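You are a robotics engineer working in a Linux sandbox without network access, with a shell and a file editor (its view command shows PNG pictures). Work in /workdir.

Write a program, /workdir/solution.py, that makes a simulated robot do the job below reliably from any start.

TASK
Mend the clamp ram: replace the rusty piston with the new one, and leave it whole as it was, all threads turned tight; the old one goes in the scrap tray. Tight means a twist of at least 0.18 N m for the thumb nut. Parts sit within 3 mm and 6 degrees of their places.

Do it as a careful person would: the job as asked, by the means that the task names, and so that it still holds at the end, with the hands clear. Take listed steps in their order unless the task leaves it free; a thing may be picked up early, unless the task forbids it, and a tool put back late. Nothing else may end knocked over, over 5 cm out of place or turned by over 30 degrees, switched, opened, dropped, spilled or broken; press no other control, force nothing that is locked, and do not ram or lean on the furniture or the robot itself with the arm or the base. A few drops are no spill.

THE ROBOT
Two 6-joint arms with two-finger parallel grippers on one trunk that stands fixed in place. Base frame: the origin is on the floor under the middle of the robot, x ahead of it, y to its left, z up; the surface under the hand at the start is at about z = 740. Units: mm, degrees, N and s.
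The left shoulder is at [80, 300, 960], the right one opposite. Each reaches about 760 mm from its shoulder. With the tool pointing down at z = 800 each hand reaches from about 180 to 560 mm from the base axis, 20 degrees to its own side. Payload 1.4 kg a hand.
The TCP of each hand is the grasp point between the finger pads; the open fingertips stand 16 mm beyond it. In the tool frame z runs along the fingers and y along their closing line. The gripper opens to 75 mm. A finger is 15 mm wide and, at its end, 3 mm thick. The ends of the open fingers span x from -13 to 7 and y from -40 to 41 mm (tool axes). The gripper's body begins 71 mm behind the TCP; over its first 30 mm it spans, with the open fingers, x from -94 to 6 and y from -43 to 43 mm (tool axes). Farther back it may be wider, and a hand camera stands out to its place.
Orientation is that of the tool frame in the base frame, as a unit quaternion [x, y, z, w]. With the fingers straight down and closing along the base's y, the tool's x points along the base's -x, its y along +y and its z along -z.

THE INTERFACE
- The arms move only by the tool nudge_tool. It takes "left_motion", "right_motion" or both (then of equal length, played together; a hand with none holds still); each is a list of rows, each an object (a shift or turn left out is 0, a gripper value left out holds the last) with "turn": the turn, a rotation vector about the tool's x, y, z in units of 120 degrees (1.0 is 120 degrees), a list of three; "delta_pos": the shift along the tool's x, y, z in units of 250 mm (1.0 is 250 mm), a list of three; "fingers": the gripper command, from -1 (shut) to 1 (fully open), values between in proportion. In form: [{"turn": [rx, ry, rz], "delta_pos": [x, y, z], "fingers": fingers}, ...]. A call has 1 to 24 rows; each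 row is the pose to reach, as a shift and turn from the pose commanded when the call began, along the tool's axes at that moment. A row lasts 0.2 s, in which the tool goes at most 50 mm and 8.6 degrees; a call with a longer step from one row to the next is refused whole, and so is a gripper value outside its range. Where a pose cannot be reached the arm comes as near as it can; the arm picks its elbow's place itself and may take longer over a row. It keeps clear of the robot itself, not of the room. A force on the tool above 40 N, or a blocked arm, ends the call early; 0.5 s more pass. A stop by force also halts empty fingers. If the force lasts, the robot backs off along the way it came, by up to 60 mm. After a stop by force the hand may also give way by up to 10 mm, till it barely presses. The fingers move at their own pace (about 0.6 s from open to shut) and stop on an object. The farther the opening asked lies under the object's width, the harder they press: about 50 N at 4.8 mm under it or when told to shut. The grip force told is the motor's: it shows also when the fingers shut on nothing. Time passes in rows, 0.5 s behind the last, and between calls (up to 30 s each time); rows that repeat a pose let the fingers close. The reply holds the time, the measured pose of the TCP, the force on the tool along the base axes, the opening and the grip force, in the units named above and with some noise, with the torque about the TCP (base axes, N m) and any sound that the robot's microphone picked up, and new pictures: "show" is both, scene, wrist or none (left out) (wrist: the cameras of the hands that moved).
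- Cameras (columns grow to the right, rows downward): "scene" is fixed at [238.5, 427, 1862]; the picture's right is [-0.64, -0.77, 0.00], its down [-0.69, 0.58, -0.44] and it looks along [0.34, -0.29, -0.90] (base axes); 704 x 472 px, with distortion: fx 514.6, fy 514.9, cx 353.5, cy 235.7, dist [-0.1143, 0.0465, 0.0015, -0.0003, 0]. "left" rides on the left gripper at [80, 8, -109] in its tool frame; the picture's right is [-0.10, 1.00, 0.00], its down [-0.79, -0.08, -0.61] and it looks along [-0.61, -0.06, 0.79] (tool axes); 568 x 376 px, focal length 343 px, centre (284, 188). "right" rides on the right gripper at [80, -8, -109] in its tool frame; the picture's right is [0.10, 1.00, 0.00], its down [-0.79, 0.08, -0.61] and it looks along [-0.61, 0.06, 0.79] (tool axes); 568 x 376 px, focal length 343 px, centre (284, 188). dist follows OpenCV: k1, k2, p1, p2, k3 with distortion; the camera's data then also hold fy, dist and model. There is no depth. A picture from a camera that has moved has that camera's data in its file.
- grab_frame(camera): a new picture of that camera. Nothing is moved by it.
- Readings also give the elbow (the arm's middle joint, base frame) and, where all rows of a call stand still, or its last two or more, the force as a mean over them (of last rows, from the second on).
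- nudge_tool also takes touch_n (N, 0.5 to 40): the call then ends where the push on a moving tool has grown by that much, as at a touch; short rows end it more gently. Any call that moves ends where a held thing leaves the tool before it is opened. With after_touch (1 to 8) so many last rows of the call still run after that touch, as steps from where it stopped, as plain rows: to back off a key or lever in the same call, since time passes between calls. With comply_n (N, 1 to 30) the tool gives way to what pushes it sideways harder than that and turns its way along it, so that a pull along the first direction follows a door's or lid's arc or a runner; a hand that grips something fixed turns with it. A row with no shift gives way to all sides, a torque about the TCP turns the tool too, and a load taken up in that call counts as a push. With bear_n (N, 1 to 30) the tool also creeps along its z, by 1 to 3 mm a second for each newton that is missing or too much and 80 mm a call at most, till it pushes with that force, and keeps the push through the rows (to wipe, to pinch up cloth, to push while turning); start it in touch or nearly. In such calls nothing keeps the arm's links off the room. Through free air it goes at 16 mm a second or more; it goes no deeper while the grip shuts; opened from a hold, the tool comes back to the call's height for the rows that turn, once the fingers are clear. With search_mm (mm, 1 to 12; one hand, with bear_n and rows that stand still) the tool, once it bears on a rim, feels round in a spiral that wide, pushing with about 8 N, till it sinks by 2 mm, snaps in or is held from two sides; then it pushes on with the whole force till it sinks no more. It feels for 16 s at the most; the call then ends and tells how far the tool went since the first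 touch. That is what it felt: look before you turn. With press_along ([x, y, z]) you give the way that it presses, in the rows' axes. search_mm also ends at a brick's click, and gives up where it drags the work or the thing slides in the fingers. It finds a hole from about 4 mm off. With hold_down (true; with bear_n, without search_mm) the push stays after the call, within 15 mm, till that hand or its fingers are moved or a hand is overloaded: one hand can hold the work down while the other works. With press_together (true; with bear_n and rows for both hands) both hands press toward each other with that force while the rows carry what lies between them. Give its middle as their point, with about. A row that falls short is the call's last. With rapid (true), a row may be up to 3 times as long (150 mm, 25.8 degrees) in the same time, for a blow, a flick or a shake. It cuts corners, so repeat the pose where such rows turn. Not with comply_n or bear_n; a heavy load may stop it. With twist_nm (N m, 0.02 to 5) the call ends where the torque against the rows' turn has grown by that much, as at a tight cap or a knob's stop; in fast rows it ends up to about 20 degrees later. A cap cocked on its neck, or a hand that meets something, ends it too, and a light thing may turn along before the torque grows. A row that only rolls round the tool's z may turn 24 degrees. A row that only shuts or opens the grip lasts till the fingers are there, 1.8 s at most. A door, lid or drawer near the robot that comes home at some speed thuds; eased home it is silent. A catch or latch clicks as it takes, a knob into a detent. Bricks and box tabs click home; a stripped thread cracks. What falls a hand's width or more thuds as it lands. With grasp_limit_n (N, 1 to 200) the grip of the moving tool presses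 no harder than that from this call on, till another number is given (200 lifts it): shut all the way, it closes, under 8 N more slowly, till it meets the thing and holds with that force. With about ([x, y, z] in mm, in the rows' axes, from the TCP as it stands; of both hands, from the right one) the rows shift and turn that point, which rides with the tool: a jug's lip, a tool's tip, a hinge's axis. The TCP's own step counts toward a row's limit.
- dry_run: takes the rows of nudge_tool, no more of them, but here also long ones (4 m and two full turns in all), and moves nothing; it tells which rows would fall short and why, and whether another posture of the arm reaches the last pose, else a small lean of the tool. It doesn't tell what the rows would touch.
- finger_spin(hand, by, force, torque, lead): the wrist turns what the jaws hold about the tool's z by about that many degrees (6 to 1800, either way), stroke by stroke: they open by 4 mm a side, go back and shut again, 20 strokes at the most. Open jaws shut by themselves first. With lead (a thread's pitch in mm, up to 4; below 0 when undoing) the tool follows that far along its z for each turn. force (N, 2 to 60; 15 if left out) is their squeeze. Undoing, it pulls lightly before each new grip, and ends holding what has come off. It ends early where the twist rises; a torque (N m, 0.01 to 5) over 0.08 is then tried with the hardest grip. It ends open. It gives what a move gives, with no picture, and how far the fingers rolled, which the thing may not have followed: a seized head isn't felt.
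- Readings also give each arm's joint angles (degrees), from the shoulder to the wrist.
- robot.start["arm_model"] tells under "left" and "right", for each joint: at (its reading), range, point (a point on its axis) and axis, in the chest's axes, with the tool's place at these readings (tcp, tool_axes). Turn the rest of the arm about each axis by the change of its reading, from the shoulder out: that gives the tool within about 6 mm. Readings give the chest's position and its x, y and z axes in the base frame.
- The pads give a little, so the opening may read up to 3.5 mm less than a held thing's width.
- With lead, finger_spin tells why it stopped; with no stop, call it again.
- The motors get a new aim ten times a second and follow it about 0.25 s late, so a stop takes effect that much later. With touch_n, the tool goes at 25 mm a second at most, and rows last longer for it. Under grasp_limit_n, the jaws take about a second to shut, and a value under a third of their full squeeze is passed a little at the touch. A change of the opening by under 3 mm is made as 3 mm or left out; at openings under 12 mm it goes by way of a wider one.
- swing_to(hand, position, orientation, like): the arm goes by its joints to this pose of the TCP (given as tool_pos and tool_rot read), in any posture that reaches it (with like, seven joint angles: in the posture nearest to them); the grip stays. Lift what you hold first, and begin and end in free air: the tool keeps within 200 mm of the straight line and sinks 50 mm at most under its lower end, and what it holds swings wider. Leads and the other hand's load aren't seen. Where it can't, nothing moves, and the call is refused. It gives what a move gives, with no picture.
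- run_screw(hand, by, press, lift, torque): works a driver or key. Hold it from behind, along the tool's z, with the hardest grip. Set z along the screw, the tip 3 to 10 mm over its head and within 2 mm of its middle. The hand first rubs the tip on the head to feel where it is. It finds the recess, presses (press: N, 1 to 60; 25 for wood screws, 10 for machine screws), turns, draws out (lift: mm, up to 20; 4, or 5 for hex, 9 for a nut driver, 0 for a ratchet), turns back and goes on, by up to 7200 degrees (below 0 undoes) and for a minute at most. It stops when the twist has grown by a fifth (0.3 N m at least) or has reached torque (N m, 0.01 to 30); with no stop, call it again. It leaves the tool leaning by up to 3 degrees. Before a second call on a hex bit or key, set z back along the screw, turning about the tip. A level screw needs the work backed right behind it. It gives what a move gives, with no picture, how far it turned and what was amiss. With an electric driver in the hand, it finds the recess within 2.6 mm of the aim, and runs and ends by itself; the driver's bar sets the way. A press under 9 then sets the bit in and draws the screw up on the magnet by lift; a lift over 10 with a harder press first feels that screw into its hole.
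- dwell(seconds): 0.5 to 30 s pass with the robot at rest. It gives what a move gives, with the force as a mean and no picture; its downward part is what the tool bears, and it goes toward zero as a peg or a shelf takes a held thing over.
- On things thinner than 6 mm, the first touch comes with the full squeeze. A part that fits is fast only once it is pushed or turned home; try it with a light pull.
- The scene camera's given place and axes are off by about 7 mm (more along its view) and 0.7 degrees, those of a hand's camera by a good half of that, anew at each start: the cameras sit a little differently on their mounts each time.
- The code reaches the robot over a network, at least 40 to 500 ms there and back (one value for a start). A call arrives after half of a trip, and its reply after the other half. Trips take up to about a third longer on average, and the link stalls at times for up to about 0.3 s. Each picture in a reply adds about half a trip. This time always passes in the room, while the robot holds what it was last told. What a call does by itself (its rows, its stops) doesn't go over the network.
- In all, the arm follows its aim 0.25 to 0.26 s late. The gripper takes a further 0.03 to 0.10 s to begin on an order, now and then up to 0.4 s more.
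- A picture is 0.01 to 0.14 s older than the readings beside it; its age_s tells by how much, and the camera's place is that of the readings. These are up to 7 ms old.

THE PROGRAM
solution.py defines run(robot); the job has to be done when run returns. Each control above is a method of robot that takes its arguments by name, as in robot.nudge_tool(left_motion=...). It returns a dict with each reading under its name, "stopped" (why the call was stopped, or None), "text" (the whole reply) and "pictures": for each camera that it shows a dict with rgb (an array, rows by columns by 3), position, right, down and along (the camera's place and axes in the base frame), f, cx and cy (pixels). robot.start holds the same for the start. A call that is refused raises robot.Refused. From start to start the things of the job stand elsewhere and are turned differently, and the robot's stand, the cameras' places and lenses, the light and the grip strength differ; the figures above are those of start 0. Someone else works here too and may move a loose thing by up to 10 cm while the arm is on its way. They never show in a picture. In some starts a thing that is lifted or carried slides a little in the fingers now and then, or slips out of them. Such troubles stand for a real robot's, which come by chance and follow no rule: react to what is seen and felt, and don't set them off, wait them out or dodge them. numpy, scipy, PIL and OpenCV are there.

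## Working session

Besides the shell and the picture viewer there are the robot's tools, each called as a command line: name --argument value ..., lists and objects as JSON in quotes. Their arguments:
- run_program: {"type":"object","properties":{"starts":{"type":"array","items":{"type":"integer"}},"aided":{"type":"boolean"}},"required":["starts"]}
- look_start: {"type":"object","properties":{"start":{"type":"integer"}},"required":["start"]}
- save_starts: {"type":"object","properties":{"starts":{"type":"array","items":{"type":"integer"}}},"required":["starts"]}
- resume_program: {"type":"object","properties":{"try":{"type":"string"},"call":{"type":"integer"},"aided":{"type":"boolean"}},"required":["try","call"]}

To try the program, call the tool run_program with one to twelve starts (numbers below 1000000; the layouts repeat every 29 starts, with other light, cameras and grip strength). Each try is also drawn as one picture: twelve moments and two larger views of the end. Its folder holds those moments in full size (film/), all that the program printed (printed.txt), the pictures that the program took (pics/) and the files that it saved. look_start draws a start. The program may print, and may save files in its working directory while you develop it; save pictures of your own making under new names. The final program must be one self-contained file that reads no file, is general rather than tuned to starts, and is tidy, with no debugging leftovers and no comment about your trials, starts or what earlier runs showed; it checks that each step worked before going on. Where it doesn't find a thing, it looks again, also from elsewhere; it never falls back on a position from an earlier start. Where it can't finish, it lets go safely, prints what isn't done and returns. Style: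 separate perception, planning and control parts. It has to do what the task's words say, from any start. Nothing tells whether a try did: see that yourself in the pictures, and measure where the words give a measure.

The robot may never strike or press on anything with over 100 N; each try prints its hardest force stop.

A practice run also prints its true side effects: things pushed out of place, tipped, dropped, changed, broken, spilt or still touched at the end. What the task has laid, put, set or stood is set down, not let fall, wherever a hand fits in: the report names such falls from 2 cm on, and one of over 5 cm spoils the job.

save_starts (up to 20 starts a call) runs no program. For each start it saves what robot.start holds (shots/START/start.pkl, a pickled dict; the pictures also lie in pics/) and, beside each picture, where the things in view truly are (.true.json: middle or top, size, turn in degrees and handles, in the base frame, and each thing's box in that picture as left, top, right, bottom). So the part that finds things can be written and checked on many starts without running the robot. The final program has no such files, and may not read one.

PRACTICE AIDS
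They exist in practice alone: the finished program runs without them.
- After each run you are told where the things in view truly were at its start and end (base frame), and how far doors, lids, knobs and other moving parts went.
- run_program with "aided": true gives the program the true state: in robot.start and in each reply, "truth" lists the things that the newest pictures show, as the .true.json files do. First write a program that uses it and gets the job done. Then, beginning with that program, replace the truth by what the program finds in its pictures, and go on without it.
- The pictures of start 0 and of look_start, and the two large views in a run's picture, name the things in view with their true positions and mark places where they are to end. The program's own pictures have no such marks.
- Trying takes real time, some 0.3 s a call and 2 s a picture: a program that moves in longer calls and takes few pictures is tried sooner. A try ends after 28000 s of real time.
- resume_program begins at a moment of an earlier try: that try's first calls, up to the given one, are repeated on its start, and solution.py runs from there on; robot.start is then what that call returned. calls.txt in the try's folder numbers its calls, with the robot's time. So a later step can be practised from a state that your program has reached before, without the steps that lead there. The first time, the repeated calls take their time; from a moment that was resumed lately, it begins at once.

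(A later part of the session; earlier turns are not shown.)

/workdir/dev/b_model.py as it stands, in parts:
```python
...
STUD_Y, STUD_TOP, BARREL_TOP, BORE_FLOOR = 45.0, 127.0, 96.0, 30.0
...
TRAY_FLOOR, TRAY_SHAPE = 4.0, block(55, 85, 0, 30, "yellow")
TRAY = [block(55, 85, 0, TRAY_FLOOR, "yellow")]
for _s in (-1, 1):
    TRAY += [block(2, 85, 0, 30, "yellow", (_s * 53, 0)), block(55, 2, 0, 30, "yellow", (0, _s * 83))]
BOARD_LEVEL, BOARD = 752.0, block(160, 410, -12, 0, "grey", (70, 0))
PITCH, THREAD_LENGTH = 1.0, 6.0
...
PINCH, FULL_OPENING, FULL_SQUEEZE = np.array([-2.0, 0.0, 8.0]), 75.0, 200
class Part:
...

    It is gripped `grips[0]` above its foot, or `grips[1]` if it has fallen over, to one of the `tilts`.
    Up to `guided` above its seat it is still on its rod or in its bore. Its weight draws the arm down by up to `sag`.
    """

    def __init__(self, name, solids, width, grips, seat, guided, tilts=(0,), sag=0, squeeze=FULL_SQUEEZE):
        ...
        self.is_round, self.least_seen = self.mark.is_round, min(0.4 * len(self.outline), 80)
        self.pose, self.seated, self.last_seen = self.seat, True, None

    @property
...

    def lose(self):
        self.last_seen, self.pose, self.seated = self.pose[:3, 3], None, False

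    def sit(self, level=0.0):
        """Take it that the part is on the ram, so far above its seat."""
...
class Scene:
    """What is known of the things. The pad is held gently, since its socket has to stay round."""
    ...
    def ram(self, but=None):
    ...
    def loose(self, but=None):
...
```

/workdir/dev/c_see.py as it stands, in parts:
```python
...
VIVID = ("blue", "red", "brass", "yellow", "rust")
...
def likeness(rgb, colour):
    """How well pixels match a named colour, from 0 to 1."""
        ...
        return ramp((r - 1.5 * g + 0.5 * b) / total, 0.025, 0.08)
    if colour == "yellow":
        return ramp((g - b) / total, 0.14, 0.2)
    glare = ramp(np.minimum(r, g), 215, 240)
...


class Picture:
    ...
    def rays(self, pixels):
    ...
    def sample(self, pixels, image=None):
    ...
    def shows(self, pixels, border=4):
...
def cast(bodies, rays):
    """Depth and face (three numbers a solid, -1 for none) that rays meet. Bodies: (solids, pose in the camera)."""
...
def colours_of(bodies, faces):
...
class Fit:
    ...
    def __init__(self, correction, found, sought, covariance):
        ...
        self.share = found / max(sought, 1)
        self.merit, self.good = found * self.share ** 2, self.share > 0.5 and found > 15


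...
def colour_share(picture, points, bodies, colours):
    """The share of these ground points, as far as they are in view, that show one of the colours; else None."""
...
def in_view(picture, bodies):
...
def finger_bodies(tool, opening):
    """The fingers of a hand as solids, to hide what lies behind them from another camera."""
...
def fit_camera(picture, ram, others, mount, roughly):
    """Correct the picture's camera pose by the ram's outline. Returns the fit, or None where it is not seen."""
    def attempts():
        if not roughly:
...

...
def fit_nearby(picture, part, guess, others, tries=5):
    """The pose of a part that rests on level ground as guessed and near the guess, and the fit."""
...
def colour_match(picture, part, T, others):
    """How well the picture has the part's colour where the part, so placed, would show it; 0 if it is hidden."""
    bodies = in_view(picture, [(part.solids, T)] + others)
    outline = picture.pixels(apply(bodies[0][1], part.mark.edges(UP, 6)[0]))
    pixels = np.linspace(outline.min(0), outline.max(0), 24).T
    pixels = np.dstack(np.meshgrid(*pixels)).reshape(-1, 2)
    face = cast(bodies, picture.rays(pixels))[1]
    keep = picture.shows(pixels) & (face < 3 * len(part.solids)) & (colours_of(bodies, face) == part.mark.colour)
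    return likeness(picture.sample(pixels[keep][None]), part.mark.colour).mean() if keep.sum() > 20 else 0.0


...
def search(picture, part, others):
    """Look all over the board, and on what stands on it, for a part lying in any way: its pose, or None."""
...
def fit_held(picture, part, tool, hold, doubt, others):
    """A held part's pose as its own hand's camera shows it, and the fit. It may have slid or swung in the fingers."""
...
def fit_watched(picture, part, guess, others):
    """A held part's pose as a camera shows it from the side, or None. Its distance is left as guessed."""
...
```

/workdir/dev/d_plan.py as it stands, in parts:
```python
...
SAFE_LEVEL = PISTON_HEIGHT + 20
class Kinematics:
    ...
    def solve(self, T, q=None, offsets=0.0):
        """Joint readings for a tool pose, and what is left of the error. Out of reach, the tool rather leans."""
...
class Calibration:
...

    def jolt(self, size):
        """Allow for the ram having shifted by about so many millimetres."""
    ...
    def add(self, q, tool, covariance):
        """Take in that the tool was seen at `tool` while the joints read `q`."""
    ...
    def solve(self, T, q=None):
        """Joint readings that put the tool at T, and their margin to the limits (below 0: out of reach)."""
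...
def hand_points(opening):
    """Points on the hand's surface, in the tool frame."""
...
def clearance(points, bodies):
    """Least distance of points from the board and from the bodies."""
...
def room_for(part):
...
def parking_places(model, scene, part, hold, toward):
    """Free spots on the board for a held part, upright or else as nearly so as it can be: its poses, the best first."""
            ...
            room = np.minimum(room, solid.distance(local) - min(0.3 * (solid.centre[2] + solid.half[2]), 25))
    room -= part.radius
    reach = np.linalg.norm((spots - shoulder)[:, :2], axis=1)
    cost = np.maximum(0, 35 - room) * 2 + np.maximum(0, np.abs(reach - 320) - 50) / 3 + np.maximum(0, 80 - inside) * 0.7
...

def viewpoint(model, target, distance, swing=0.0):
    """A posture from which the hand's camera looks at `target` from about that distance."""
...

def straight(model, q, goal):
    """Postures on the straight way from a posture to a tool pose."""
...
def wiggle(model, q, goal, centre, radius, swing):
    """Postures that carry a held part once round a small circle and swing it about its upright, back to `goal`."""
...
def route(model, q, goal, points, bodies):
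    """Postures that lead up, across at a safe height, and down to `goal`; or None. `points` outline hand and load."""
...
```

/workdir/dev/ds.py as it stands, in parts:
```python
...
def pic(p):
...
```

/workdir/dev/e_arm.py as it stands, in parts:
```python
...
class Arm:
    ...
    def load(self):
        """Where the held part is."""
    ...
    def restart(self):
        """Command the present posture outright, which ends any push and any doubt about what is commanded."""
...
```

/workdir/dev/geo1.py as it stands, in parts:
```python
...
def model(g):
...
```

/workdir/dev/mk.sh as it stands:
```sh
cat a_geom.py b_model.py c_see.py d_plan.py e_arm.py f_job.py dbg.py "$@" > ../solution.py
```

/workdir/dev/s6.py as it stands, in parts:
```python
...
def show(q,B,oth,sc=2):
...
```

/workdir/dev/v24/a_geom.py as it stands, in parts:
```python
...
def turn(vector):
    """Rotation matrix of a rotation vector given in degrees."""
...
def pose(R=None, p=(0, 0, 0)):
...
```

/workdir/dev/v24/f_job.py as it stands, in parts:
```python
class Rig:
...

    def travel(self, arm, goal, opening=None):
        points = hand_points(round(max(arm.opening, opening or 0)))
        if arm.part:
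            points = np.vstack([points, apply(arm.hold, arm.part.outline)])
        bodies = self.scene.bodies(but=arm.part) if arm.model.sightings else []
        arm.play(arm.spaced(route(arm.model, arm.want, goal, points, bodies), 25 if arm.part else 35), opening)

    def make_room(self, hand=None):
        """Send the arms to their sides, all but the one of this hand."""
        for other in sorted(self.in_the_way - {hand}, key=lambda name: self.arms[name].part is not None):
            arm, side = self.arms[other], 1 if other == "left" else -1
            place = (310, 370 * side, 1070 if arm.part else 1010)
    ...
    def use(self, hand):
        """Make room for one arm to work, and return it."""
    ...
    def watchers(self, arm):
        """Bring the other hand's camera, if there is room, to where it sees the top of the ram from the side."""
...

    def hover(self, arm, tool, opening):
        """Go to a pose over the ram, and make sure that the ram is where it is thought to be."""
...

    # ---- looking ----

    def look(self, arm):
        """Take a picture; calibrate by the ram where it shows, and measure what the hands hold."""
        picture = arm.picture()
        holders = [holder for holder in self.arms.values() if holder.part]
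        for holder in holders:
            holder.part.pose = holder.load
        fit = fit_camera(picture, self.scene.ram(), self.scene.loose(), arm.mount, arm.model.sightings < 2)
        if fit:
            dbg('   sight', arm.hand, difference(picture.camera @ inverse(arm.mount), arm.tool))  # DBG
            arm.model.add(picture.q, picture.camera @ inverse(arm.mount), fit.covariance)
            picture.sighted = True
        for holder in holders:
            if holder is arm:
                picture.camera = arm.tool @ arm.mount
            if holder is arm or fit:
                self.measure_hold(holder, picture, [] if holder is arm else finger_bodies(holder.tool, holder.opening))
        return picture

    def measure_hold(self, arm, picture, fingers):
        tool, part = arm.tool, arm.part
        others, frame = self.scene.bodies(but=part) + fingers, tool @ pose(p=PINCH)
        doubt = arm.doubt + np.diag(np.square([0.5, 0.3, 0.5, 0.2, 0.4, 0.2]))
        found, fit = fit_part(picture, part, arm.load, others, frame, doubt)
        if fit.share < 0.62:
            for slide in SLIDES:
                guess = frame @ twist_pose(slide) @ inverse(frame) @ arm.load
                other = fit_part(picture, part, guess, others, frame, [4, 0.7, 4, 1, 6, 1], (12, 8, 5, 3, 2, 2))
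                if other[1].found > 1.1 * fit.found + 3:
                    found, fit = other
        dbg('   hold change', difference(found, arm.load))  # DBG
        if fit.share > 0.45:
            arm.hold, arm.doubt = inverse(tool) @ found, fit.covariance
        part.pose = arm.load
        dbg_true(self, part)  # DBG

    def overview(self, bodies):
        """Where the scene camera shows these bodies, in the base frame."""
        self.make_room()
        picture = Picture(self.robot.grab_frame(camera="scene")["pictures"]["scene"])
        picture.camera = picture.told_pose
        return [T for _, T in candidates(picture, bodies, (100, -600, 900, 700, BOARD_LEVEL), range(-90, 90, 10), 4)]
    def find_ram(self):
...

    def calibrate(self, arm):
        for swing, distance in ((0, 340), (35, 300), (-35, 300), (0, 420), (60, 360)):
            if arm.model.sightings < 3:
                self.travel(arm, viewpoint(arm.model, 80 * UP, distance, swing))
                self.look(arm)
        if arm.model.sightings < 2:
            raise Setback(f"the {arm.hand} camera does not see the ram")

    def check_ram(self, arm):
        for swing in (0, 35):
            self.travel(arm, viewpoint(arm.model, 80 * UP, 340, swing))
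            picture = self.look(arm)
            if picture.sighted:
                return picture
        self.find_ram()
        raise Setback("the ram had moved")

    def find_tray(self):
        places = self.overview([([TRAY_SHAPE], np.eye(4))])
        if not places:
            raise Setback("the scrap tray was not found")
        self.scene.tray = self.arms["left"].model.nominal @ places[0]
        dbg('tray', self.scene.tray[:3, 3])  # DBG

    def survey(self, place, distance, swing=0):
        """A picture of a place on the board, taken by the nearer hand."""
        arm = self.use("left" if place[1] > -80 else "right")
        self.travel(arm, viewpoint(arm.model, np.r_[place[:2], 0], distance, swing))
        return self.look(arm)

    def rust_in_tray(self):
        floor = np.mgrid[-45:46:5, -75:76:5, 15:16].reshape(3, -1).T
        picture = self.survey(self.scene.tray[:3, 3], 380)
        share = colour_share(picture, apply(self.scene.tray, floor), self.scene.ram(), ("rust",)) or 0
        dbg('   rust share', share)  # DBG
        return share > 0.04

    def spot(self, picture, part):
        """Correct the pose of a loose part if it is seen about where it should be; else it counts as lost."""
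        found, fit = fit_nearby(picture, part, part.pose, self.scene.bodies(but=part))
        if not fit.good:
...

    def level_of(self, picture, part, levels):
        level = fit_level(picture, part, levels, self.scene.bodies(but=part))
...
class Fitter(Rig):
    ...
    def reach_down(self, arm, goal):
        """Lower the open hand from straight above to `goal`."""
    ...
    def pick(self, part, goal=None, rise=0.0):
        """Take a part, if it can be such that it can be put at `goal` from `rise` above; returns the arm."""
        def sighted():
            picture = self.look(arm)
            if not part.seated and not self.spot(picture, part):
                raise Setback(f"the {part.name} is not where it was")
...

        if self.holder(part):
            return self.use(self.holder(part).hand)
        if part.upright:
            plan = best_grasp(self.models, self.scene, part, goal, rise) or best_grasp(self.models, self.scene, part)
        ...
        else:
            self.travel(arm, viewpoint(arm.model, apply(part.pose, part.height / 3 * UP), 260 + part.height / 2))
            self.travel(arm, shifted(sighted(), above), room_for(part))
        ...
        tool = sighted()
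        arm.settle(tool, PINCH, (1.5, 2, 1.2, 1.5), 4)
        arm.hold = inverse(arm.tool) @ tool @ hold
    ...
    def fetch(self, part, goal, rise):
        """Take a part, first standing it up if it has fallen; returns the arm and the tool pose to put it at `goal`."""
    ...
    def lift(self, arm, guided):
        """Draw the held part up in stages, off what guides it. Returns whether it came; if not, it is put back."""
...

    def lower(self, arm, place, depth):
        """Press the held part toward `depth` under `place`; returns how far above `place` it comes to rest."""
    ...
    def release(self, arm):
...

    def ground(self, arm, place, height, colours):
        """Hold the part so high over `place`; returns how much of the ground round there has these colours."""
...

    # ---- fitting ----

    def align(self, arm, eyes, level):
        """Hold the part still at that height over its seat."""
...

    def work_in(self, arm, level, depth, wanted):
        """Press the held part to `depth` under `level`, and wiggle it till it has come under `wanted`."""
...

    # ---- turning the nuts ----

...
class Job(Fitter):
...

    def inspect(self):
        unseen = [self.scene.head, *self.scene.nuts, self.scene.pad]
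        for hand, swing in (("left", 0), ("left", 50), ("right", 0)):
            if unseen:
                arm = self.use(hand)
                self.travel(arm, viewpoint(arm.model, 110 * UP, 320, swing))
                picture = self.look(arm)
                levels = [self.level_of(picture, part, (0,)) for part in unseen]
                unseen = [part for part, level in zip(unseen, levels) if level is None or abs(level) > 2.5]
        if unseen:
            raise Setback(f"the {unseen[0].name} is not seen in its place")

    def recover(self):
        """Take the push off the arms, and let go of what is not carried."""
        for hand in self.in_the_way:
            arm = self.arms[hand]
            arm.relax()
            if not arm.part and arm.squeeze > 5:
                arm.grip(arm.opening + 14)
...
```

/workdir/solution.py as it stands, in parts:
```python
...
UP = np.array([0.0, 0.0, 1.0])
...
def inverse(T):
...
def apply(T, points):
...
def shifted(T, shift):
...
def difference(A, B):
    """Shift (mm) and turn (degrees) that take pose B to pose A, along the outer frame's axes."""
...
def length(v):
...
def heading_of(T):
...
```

```bash
cd /workdir/dev; cat > s9.py <<'E'
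exec(open('s6.py').read().split("if __name__")[0]+open('d_plan.py').read())
def dbg(*a): pass
ims=[]
for run,ns in (('024_start34',[183]),):
  P=load(run)
  for n in ns:
    p=P[n];q=pic(p);S=Scene()
    T,fit=fit_nearby(q,S.tray,pose(turn([0,0,90]),(51,-299,0)),[])
    print(T[:3,3],fit.share,fit.found)
    ims.append(show(q,in_view(q,[(S.tray.solids,T)]),[],3)[450:,600:1300])
cv2.imwrite('/tmp/a.png',np.hstack(ims))
E
python3 s9.py; for r in ../runs/024_*; do echo $r; grep -B1 "sight" $r/printed.txt | grep -v "^--" | python3 -c "
import sys,re,numpy as np
L=sys.stdin.read().split('\n');o=[]
for a,b in zip(L[::2],L[1::2]):
    m=re.search(r'\[(\d+)\]\s+fit ram (\S+) (\d+)',a);v=np.array(re.search(r'\[(.*)\]',b).group(1).split(),float)
    o.append((int(m.group(1)),b.split()[1][0],float(m.group(2)),int(m.group(3)),round(np.linalg.norm(v[:3]),1),round(np.linalg.norm(v[3:]),1)))
print(len(o),np.median([x[4] for x in o]),[x for x in o if x[4]>4])
"; done; grep -h -B3 "slipped" ../runs/02[234]_*/printed.txt | cut -c1-200
```

```text
[  52.51 -302.3     0.17] 0.5920679886685553 209
../runs/024_start29
28 1.5499999999999998 [(5, 'r', 0.74, 628, np.float64(12.5), np.float64(3.0)), (89, 'l', 0.66, 278, np.float64(7.5), np.float64(1.7)), (100, 'l', 0.75, 560, np.float64(39.2), np.float64(11.0)), (104, 'l', 0.64, 253, np.float64(10.1), np.float64(7.0)), (125, 'l', 0.71, 232, np.float64(4.8), np.float64(2.5)), (141, 'l', 0.74, 185, np.float64(20.3), np.float64(5.8)), (154, 'l', 0.67, 233, np.float64(16.8), np.float64(6.8)), (163, 'l', 0.76, 554, np.float64(30.0), np.float64(6.6))]
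../runs/024_start34
72 1.2 [(5, 'r', 0.83, 611, np.float64(23.8), np.float64(8.8)), (12, 'l', 0.72, 457, np.float64(27.4), np.float64(10.2))]
../runs/024_start38
90 1.6 [(5, 'r', 0.83, 687, np.float64(6.1), np.float64(4.6)), (12, 'l', 0.6, 419, np.float64(4.6), np.float64(4.3)), (14, 'l', 0.65, 481, np.float64(4.4), np.float64(1.0)), (16, 'l', 0.62, 481, np.float64(5.7), np.float64(1.7)), (20, 'l', 0.61, 280, np.float64(4.7), np.float64(1.0)), (22, 'l', 0.65, 216, np.float64(5.3), np.float64(0.6)), (212, 'r', 0.73, 290, np.float64(8.6), np.float64(1.3)), (276, 'l', 0.65, 328, np.float64(5.9), np.float64(0.7)), (287, 'r', 0.74, 373, np.float64(11.5), np.float64(1.4)), (291, 'r', 0.75, 374, np.float64(4.1), np.float64(0.6)), (353, 'r', 0.76, 407, np.float64(4.8), np.float64(1.1)), (821, 'l', 0.49, 285, np.float64(4.6), np.float64(1.2))]
../runs/024_start42
64 1.05 [(5, 'r', 0.75, 597, np.float64(6.3), np.float64(2.4)), (12, 'l', 0.68, 535, np.float64(12.5), np.float64(3.5)), (20, 'l', 0.75, 394, np.float64(4.9), np.float64(0.2)), (22, 'l', 0.49, 116, np.float64(4.6), np.float64(1.5)), (228, 'r', 0.75, 553, np.float64(32.7), np.float64(7.3)), (230, 'r', 0.73, 398, np.float64(10.7), np.float64(2.5)), (235, 'l', 0.71, 520, np.float64(29.6), np.float64(9.3)), (239, 'l', 0.69, 358, np.float64(8.0), np.float64(1.0)), (266, 'l', 0.73, 421, np.float64(4.9), np.float64(0.9))]
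   hold change [-0.05  0.03  0.36 -0.7   0.03 -0.14]
      true ram head [ -3.   3. 178.] -91.0 2 mine [ -3.2   0.3 178.5] -0.64 1.21
[150] 342.6 l nudge 24   p [-48.4 247.1  64.3] F [-0.2  0.2 -0.9] Tz 0.03 w 0.0 28.2 stopped in row 24 (left hand): the held thing left the tool; the commanded pose is now the 
Setback: the ram head slipped out of the fingers
--
   hold change [ 0.42  0.07  0.8  -0.23 -0.52 -0.12]
      true ram head [-56. 327.  25.] 0.0 2 mine [-55.6 328.5  25.7] 90.0 1.34
[220] 437.8 l nudge 23   p [-55.6 328.9 126.2] F [ 0.  -0.4 -2. ] Tz 0.03 w 0.0 38.7 stopped in row 5 (left hand): the held thing left the tool; the commanded pose is now the  
Setback: the ram head slipped out of the fingers
--
      true right thumb nut [  0. -46. 142.] 164.0 0 mine [ -0.6 -46.7 142.9] -29.88 0.41
PARK [  70. -150.    0.] 0.0
[129] 313.7 r nudge 15   p [ 33.1 -96.9 175.3] F [ 1.5 -0.1  0.1] Tz -0.02 w 0.0 44.7 stopped in row 6 (right hand): the held thing left the tool; the commanded pose is now the 
Setback: the right thumb nut slipped out of the fingers
```

View /tmp/a.png

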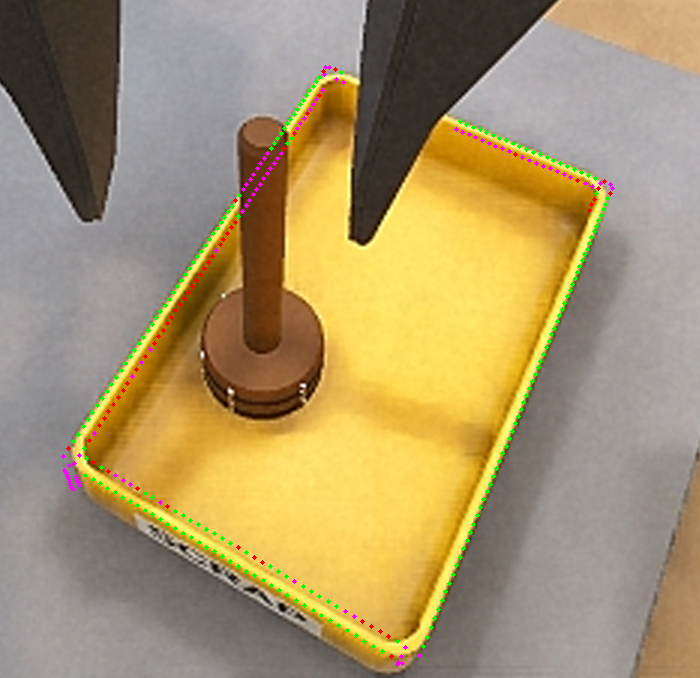

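```bash
cd /workdir/dev; python3 - <<'E'
import re
def sub(f,a,b,n=1):
    s=open(f).read();assert s.count(a)>=1,(f,a);open(f,'w').write(s.replace(a,b) if n==0 else s.replace(a,b,n))
sub('b_model.py','''    TRAY += [block(2, 85, 0, 30, "yellow", (_s * 53, 0)), block(55, 2, 0, 30, "yellow", (0, _s * 83))]''','''    TRAY += [block(1.5, 85, 0, 30, "yellow", (_s * 53.5, 0)), block(55, 1.5, 0, 30, "yellow", (0, _s * 83.5))]''')
sub('b_model.py','''    def lose(self):
        self.last_seen, self.pose, self.seated = self.pose[:3, 3], None, False
''','''    def is_over_seat(self, T):
        return length((T[:2, 3] - self.seat[:2, 3])) < 4 + self.play

    def lose(self):
        self.last_seen, self.pose, self.seated = self.pose[:3, 3], None, False
''')
sub('b_model.py','''        self.pose, self.seated, self.last_seen = self.seat, True, None
''','''        self.play = 5.0 if self.height > 100 else 2.5
        self.pose, self.seated, self.last_seen = self.seat, True, None
''')
sub('b_model.py','''    Up to `guided` above its seat it is still on its rod or in its bore. Its weight draws the arm down by up to `sag`.
''','''    Up to `guided` above its seat it is still on its rod or in its bore; within `play` of its seat it counts as home.
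    Its weight draws the arm down by up to `sag`.
''')
sub('c_see.py','''self.share > 0.5 and found > 15''','''self.share > (0.5 if found < 150 else 0.42) and found > 15''')
sub('c_see.py','''    if colour == "yellow":
''','''    if colour == "steel":
        return 1 - likeness(rgb, "rust")
    if colour == "yellow":
''')
sub('c_see.py','''    """How well the picture has the part's colour where the part, so placed, would show it; 0 if it is hidden."""
    bodies = in_view(picture, [(part.solids, T)] + others)
    outline = picture.pixels(apply(bodies[0][1], part.mark.edges(UP, 6)[0]))
    pixels = np.linspace(outline.min(0), outline.max(0), 24).T
    pixels = np.dstack(np.meshgrid(*pixels)).reshape(-1, 2)
    face = cast(bodies, picture.rays(pixels))[1]
    keep = picture.shows(pixels) & (face < 3 * len(part.solids)) & (colours_of(bodies, face) == part.mark.colour)
    return likeness(picture.sample(pixels[keep][None]), part.mark.colour).mean() if keep.sum() > 20 else 0.0
''','''    """How well the picture has the part's colours where the part, so placed, would show them; 0 if it is hidden."""
    bodies = in_view(picture, [(part.solids, T)] + others)
    outline = picture.pixels(apply(bodies[0][1], part.outline))
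    pixels = np.dstack(np.meshgrid(*np.linspace(outline.min(0), outline.max(0), 60).T)).reshape(-1, 2)
    face = cast(bodies, picture.rays(pixels))[1]
    colours = np.where(picture.shows(pixels) & (face < 3 * len(part.solids)), colours_of(bodies, face), "none")
    rgb = picture.sample(pixels[None])[0]
    matches = {colour: likeness(rgb[colours == colour], colour).mean()
               for colour in (part.mark.colour, "steel") if (colours == colour).sum() > 30}
    return min(matches.values()) if part.mark.colour in matches else 0.0
''')
s=open('d_plan.py').read()
a=s.index('def viewpoint');b=s.index('def straight')
s=s[:a]+'''def looking(axes, target, distance):
    """The tool pose with these axes whose camera has `target` just under the fingertips, that far away."""
    return pose(axes, target - axes @ (np.array([80, 0, -109]) + distance * np.array([-0.5, 0, 0.866])))


def viewpoint(model, target, distance, swing, bodies):
    """A safe tool pose from which the camera looks at `target`, about so far off and so far round; or None."""
    away = target[:2] - apply(model.base, model.kinematics.points[0])[:2]
    bearing = np.degrees(np.arctan2(away[1], away[0]))
    for share, lean, extra in itertools.product((1, 0.6, 0), (0, 10, 20, -10, 30, -20, 40, 50), (0, 40, 90)):
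        tool = looking(hand_axes(bearing + share * swing, lean), target, distance + extra)
        points = apply(tool, hand_points(75))
        if points[:, 2].min() > SAFE_LEVEL - 10 and clearance(points, bodies) > 20 and model.solve(tool)[1] > 3:
            return tool
    return None


def sideline(model, target, side, other):
    """A tool pose from which the camera sees `target` from its arm's side, clear of the `other` hand's points."""
    for distance, swing, lean in itertools.product((370, 410, 450, 500), (90, 75, 60), (25, 35, 45)):
        tool = looking(hand_axes(heading_of(model.base) - side * swing, lean), target, distance)
        points = apply(tool, hand_points(75))
        if points[:, 2].min() > SAFE_LEVEL and cdist(points, other).min() > 55 and model.solve(tool)[1] > 3:
            return tool
    return None


def step_back(tool):
    """The tool pose a step back from this one, from which the camera sees more of what lies under the hand."""
    behind = np.cross(UP, tool[:3, 1])
    return shifted(tool, (60 + (180 - tilt_of(tool)) * 1.5) * behind / length(behind) + 15 * UP)


'''+s[b:]
s=s.replace('''    room -= part.radius
''','''    for spot in scene.bad_spots:
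        room = np.minimum(room, np.linalg.norm((spots - spot)[:, :2], axis=1) - 30)
    room -= part.radius
''')
s=s.replace('def jolt(self, size):','def jolt(self, size=0.7):')
open('d_plan.py','w').write(s)

s=open('f_job.py').read()
def rep(a,b,new):
    global s
    i=s.index(a);j=s.index(b,i);s=s[:i]+new+s[j:]
rep('    def travel(self','    def make_room','''    def travel(self, arm, goal, opening=None):
        points = hand_points(round(max(arm.opening, opening or 0)))
        if arm.part:
            points = np.vstack([points, apply(arm.hold, arm.part.outline)])
        bodies = self.scene.bodies(but=arm.part) if arm.model.sightings else []
        path = None if goal is None else route(arm.model, arm.want, goal, points, bodies)
        if path is None:
            raise Setback(f"the {arm.hand} hand has no safe way")
        arm.play(arm.spaced(path, 25 if arm.part else 35), opening)

''')
rep('    def hover(self','    # ---- looking','''    def hover(self, arm, tool, opening=None):
        """Go to a pose over the ram and calibrate the arm there, if need be from a step back."""
        self.travel(arm, tool, opening)
        if self.look(arm).sighted > 150:
            return
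        self.travel(arm, step_back(tool))
        if not self.look(arm).sighted:
            self.check_ram(arm)
        self.travel(arm, tool)

''')
rep('    def look(self','    def overview','''    def look(self, arm):
        """Take a picture; calibrate by the ram where it shows, and measure what the hands hold."""
        picture, rough = arm.picture(), arm.model.sightings < 2
        holders = [holder for holder in self.arms.values() if holder.part]
        for holder in holders:
            holder.part.pose = holder.load
        fit = fit_camera(picture, self.scene.ram(), self.scene.loose(), arm.mount, rough)
        seen = picture.camera @ inverse(arm.mount)
        surprise = not rough and length(difference(seen, arm.tool)[:3]) > 14
        if fit and (fit.found > 150 or not surprise):
            dbg('   sight', arm.hand, difference(seen, arm.tool))  # DBG
            arm.model.jolt(15 * surprise)
            arm.model.add(picture.q, seen, fit.covariance)
            picture.sighted = fit.found
        picture.camera = arm.tool @ arm.mount
        for holder in holders:
            self.measure_hold(holder, picture, holder is arm)
        return picture

    def measure_hold(self, arm, picture, own):
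        """Correct how a part sits in a hand, by that hand's `own` picture or by one from the side."""
        tool, part, others, found = arm.tool, arm.part, self.scene.bodies(but=arm.part), None
        if own:
            found, fit = fit_held(picture, part, tool, arm.hold, arm.doubt, others)
            found, arm.doubt = (found, fit.covariance) if fit.share > 0.45 else (None, arm.doubt)
        elif picture.sighted and part.guided > 30:
            found = fit_watched(picture, part, arm.load, others + finger_bodies(tool, arm.opening))
            arm.doubt = arm.doubt + np.diag(np.square([1.5, 1.5, 1.5, 0, 0, 0.5]))
        dbg('   hold change', own, None if found is None else difference(found, arm.load))  # DBG
        if found is not None:
            arm.hold = inverse(tool) @ found
        part.pose = arm.load
        dbg_true(self, part)  # DBG

    def view(self, arm, target, distance, swing=0):
        self.travel(arm, viewpoint(arm.model, target, distance, swing, self.scene.bodies(but=arm.part)))
        return self.look(arm)

    def ram_views(self):
        """Pictures of the ram from one side after another."""
        for hand, swing in (("left", 0), ("right", 0), ("left", 50)):
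            picture = self.view(self.use(hand), 110 * UP, 320, swing)
            if picture.sighted:
                yield picture

''')
rep('    def calibrate(self','    def level_of','''    def calibrate(self, arm):
        for swing, distance in ((0, 340), (30, 300), (-60, 300), (70, 320), (-30, 400), (0, 420)):
            if arm.model.sightings < 4:
                self.view(arm, 80 * UP, distance, swing)
        if arm.model.sightings < 2:
            raise Setback(f"the {arm.hand} camera does not see the ram")

    def check_ram(self, arm):
        if not any(self.view(arm, 80 * UP, 340, swing).sighted for swing in (0, 35)):
            self.find_ram()
            raise Setback("the ram had moved")

    def find_tray(self):
        tray = self.scene.tray
        for place in self.overview([([TRAY_SHAPE], np.eye(4))])[:1]:
            tray.last_seen = (self.arms["left"].model.nominal @ place)[:3, 3]
        self.locate(tray)

    def survey(self, place, distance, swing=0):
        """A picture of a place on the board, taken by the nearer hand."""
        return self.view(self.use("left" if place[1] > -80 else "right"), np.r_[place[:2], 0], distance, swing)

    def rust_in_tray(self):
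        """Look at the tray anew, and tell whether the rusty piston shows in it from two sides."""
        tray, floor = self.scene.tray, np.mgrid[-45:46:5, -75:76:5, 15:16].reshape(3, -1).T
        for swing in (0, 70):
            self.locate(tray)
            picture = self.survey(tray.pose[:3, 3], 380, swing)
            if not self.spot(picture, tray):
                raise Setback("the scrap tray is not where it was")
            share = colour_share(picture, apply(tray.pose, floor), self.scene.ram(), ("rust",)) or 0
            dbg('   rust share', share)  # DBG
            if share < 0.04:
                return False
        return True

    def spot(self, picture, part):
        """Correct the pose of a loose part if it is seen about where it should be; else it counts as lost."""
        found, fit = fit_nearby(picture, part, part.pose, self.scene.bodies(but=part))
        if not fit.good:
            part.lose()
            return False
        part.pose = found
        dbg_true(self, part)  # DBG
        return True

    def locate(self, part):
        """Look for a part whose place is not known: on the ram, where it was last, then all over the board."""
        if part.pose is not None:
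            return
        views = [(place, 400) for place in ((60, 250), (120, 60), (60, 380), (60, -150), (-20, 100), (60, -330))]
        if part.last_seen is not None:
            views = [(part.last_seen, 360, swing) for swing in (0, 50)] + views
            if part.guided and length((part.last_seen - part.seat[:3, 3])[:2]) < 30:
                for picture in itertools.islice(self.ram_views(), 2):
                    level = self.level_of(picture, part, np.arange(0, part.guided + 3, 5))
                    if level is not None:
                        return part.sit(level)
        for view in views:
            glimpse = search(self.survey(*view), part, self.scene.bodies())
            for swing in (-25, 35) * (glimpse is not None):
                if part.pose is None:
                    part.pose = search(self.survey(glimpse[:3, 3], 340, swing), part, self.scene.bodies())
            if part.pose is not None:
                dbg_true(self, part)  # DBG
                return
        raise Setback(f"the {part.name} was not found")

''')
s=s.replace('''        def sighted():
            picture = self.look(arm)
            if not part.seated''','''        def sighted(picture):
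            if not part.seated''')
s=s.replace('''        if self.holder(part):
            return self.use(self.holder(part).hand)
''','''        if self.holder(part):
            return self.withdraw(self.use(self.holder(part).hand))
''')
rep('            self.travel(arm, viewpoint(arm.model, apply(part.pose','        arm.settle(tool, PINCH, (1.5, 2, 1.2, 1.5), 4)','''            tool = sighted(self.view(arm, apply(part.pose, part.height / 3 * UP), 260 + part.height / 2))
            self.travel(arm, shifted(tool, above), room_for(part))
            tool = sighted(self.look(arm))
        self.reach_down(arm, tool)
        tool = sighted(self.look(arm))
''')
s=s.replace('''    def lower(self, arm, place, depth):''','''    def withdraw(self, arm):
        """Draw the held part off the ram if it is on it; where it will not come, leave it there. Returns the arm."""
        part = arm.part
        if part.is_over_seat(arm.load) and arm.level < part.guided + 5:
            arm.relax()
            if not self.lift(arm, max(part.guided - arm.level, 0)):
                self.release(arm)
                part.lose()
                raise Setback(f"the {part.name} is stuck")
        return arm

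    def lower(self, arm, place, depth):''')
rep('    def ground(self','    # ---- fitting','''    def is_free(self, arm, place):
        """Hold the part over a place, and tell whether the board there looks bare."""
        self.travel(arm, shifted(place @ inverse(arm.hold), 30 * UP))
        points = place[:3, 3] + drum(min(arm.part.radius + 8, 40), 0, 0, "none").edges(UP, 5)[0]
        share = colour_share(self.look(arm), points, self.scene.ram() + [arm.part.body], VIVID)
        dbg('   ground', share)  # DBG
        return (share or 0) < 0.15

    def set_down(self, arm, place):
        part = arm.part
        arm.settle(shifted(arm.tool_for(place), 18 * UP), arm.hold[:3, 3], (3, 4, 1.2, 3), 4)
        for depth in (10, 18, 26):
            rest = self.lower(arm, place, depth)
            if rest > 9:
                self.scene.bad_spots.append(place[:3, 3])
                raise Setback(f"the {part.name} met something")
            if rest + depth > 6:
                break
        self.release(arm)

    def park(self, part, toward=(0, 0)):
        """Put a part on a free spot of the board, on its way toward a place."""
        arm = self.pick(part)
        for place in itertools.islice(parking_places(arm.model, self.scene, part, arm.hold, toward), 0, 20, 2):
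            dbg('PARK', place[:3, 3], tilt_of(place))  # DBG
            if self.is_free(arm, place):
                self.set_down(arm, place)
                if tilt_of(place) > 5:
                    part.lose()
                else:
                    self.spot(self.look(arm), part)
                return self.locate(part)
        raise Setback(f"there is no room for the {part.name}")

    def scrap(self, part):
        """Stand the rusty piston in the scrap tray."""
        if self.holder(part):
            self.park(part)
        if not self.rust_in_tray() or part.pose is not None:
            arm, tool = self.fetch(part, shifted(self.scene.tray.pose, TRAY_FLOOR * UP), 65)
            place = tool @ arm.hold
            self.travel(arm, shifted(tool, 55 * UP))
            self.look(arm)
            self.set_down(arm, place)
            part.lose()
            if not self.rust_in_tray():
                raise Setback(f"the {part.name} is not seen in the tray")
        part.pose = shifted(self.scene.tray.pose, TRAY_FLOOR * UP)

''')
rep('    def work_in(self','    # ---- turning the nuts','''    def work_in(self, arm, level, depth, wanted, scope=1.0):
        """Press the held part to `depth` under `level`, and wiggle it till it has come under `wanted`."""
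        place = arm.tool_for(shifted(arm.part.seat, level * UP)) @ arm.hold
        self.lower(arm, place, depth)
        for radius in (1.2, 2.2, 3.2):
            if arm.level >= wanted:
                arm.steer(place, -depth, 4)
                arm.wiggle(radius * scope, 0 if arm.part.is_round else 0.7 * radius * scope)
                dbg('   wiggle', radius, difference(arm.load, place)[:5])  # DBG
        return arm.level < wanted

    def descend(self, arm, level):
        """Let the held part down what guides it in stages; returns whether it came to about that level."""
        return all(self.work_in(arm, stage, 0, stage + 9) for stage in np.arange(level, arm.level - 15, 22)[::-1])

    def enter(self, arm, eyes, rim):
        """Work the held part past a rim at that level, aiming anew where it catches; returns whether it went."""
        for scope in (1, 1.2, 1.5):
            self.align(arm, eyes, rim + 6)
            if self.work_in(arm, rim, 11, rim - 4.5, scope):
                return True
            dbg('MISFIT', arm.part.name, rim)  # DBG
            arm.relax()
        return False

    def insert(self, arm, eyes, rest):
        """Take the held part from over the ram down to the level `rest`; returns whether it is seen to be there."""
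        part, studs = arm.part, STUD_TOP - BARREL_TOP
        if not self.enter(arm, eyes, part.guided):
            return False
        if part is self.scene.head and not (self.descend(arm, studs + 9) and self.enter(arm, eyes, studs)):
            return False
        for depth in (10, 20, 35) * self.descend(arm, rest + 12):
            self.work_in(arm, rest, depth, rest + part.play - 0.5)
            arm.relax()
            for eye in eyes:
                self.look(eye)
            dbg('   INSERTED', difference(arm.load, shifted(part.seat, rest * UP))[:5])  # DBG
            if arm.level < rest + part.play:
                return part.is_over_seat(arm.load)
        return False

    def fit(self, part):
        """Put a part on the ram; a nut is left lying on its thread."""
        rest = THREAD_LENGTH if part in self.scene.nuts else 0
        self.locate(part)
        if part.seated and part.level < rest + part.play:
            return
        arm, tool = self.fetch(part, part.seat, part.guided + 20)
        self.hover(arm, shifted(tool, (part.guided + 20) * UP))
        eyes = [arm] + (self.watchers(arm) if part.guided > 30 else [])
        if not self.insert(arm, eyes, rest):
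            self.park(part)
            raise Setback(f"the {part.name} did not go in")
        self.release(arm)
        self.jolt()
        part.sit(rest)
        level = self.level_of(self.look(eyes[-1]), part, (rest,))
        if level is None or level > rest + part.play:
            part.lose()
            raise Setback(f"the {part.name} is not seen in its place")

''')
rep('    def inspect(self','    def attempt','''    def inspect(self):
        unseen = [self.scene.head, *self.scene.nuts, self.scene.pad]
        for picture in self.ram_views():
            levels = [self.level_of(picture, part, (0,)) for part in unseen]
            unseen = [part for part, level in zip(unseen, levels) if level is None or level > part.play]
            if not unseen:
                return
        raise Setback(f"the {unseen[0].name} is not seen in its place")

    def recover(self):
        """Take the push off the arms, and let go of what is not carried."""
        for hand in self.in_the_way:
            arm = self.arms[hand]
            arm.restart()
            if not arm.part and arm.squeeze > 5:
                arm.grip(arm.opening + 14)

''')
open('f_job.py','w').write(s)
E
sh mk.sh x0.py x1.py; python3 -c "
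import ast;ast.parse(open('/workdir/solution.py').read())"; python3 - <<'E'
import pickle
st=pickle.load(open('/workdir/shots/3/start.pkl','rb'))
for k,v in st.items():
    if k!='pictures': print(k,str(v)[:300])
print({k:(v if k!='rgb' else v.shape) for k,v in st['pictures']['left'].items()})
E
cat /workdir/shots/3/pics/*scene*.true.json | head -c 1500
```

```text
stopped None
text time: 0.0
left_tool_pos: [393.3, 299.6, 888.0]
left_tool_rot: [0.004, 1.0, 0.002, -0.008]
left_contact_force: [-0.8, -0.7, -0.2]
left_torque: [0.01, -0.04, -0.02]
left_grip_width: 75.0
left_grip_force: 0.1
left_joint angles: [0.2, 26.6, 0.0, 92.9, 61.4, 90.2, -0.3]
left_elbow: [198.0, 298.9, 1195.9]
time 0.0
left_tool_pos [393.3, 299.6, 888.0]
left_tool_rot [0.004, 1.0, 0.002, -0.008]
left_contact_force [-0.8, -0.7, -0.2]
left_torque [0.01, -0.04, -0.02]
left_grip_width 75.0
left_grip_force 0.1
left_joint angles [0.2, 26.6, 0.0, 92.9, 61.4, 90.2, -0.3]
left_elbow [198.0, 298.9, 1195.9]
right_tool_pos [394.2, -299.8, 884.0]
right_tool_rot [-0.003, 1.0, -0.003, -0.006]
right_contact_force [0.8, 0.1, -0.2]
right_torque [-0.01, -0.05, -0.01]
right_grip_width 75.0
right_grip_force 0.3
right_joint angles [0.2, 26.9, 0.0, 93.4, 60.4, 90.4, -0.2]
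right_elbow [199.0, -299.0, 1195.9]
chest position [-0.1, -0.0, 960.0]
chest axes [[1.0, 0.0, 0.0], [0.0, 1.0, 0.0], [0.0, 0.0, 1.0]]
arm_model {'left': {'at': [0.21, 26.6, 0.0, 92.92, 61.36, 90.2, -0.28], 'range': [[-148.0, 173.0], [-88.0, 118.0], [0.0, 0.0], [2.0, 175.0], [-88.0, 88.0], [2.0, 178.0], [-118.0, 118.0]], 'point': [[60.0, 300.0, -40.9], [80.0, 299.9, 0.0], [80.0, 299.9, 0.0], [198.2, 299.5, 236.1], [441.0, 298.6, 167.6], [479
{'position': array([315. , 307.5, 998.3]), 'right': array([0.1059, 0.9944, 0.0023]), 'down': array([ 0.7959, -0.0861,  0.5993]), 'along': array([ 0.5962, -0.0616, -0.8005]), 'f': 342.7, 'cx': 284.0, 'cy': 188.0, 'age_s': 0.034, 'rgb': (376, 568, 3)}
{"time_s": 0.0, "things": [{"name": "new piston", "centre": [464.0, 341.0, 816.0], "size": [38.0, 38.0, 128.0], "yaw": 48.0, "tilt": 0, "foot_top_z": [752.0, 880.0], "box": [313, 311, 336, 372]}, {"name": "ram head", "centre": [435.0, 110.0, 852.0], "size": [115.0, 50.0, 21.0], "yaw": -90.0, "tilt": 0, "foot_top_z": [842.0, 863.0], "box": [395, 248, 439, 287]}, {"name": "rubber pad", "centre": [435.0, 110.0, 908.0], "size": [33.0, 33.0, 25.0], "yaw": -90.0, "tilt": 0, "foot_top_z": [896.0, 921.0], "box": [406, 231, 425, 251]}, {"name": "thumb nut", "centre": [435.0, 155.0, 871.0], "size": [25.0, 25.0, 17.0], "yaw": -90.0, "tilt": 0, "foot_top_z": [863.0, 880.0], "box": [394, 261, 408, 271]}, {"name": "thumb nut", "centre": [435.0, 65.0, 871.0], "size": [25.0, 25.0, 17.0], "yaw": -90.0, "tilt": 0, "foot_top_z": [863.0, 880.0], "box": [421, 238, 433, 251]}, {"name": "rusty piston", "centre": [435.0, 110.0, 846.0], "size": [38.0, 38.0, 128.0], "yaw": -90.0, "tilt": 0, "foot_top_z": [782.0, 910.0], "box": [410, 251, 417, 262]}, {"name": "ram scrap", "top": [485.0, -190.0, 756.0], "size": [104.0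, 164.0], "yaw": -90.0}, {"name": "scrap tray", "centre": [485.0, -190.0, 767.0], "size": [110.0, 170.0, 30.0], "yaw": -90.0, "tilt": 0, "foot_top_z": [752.0, 782.0], "box": [420, 197, 497, 249]}, {"name": "ram barrel", "centre": [435.0, 110.0, 815.0], "size": [150.0, 110.0, 127.0], "yaw": -90.0, "tilt": 0, "foot_top_z": [752.0, 879.0], "box": [366, 242, 451, 335]}, {"name": "ram kit board"
```

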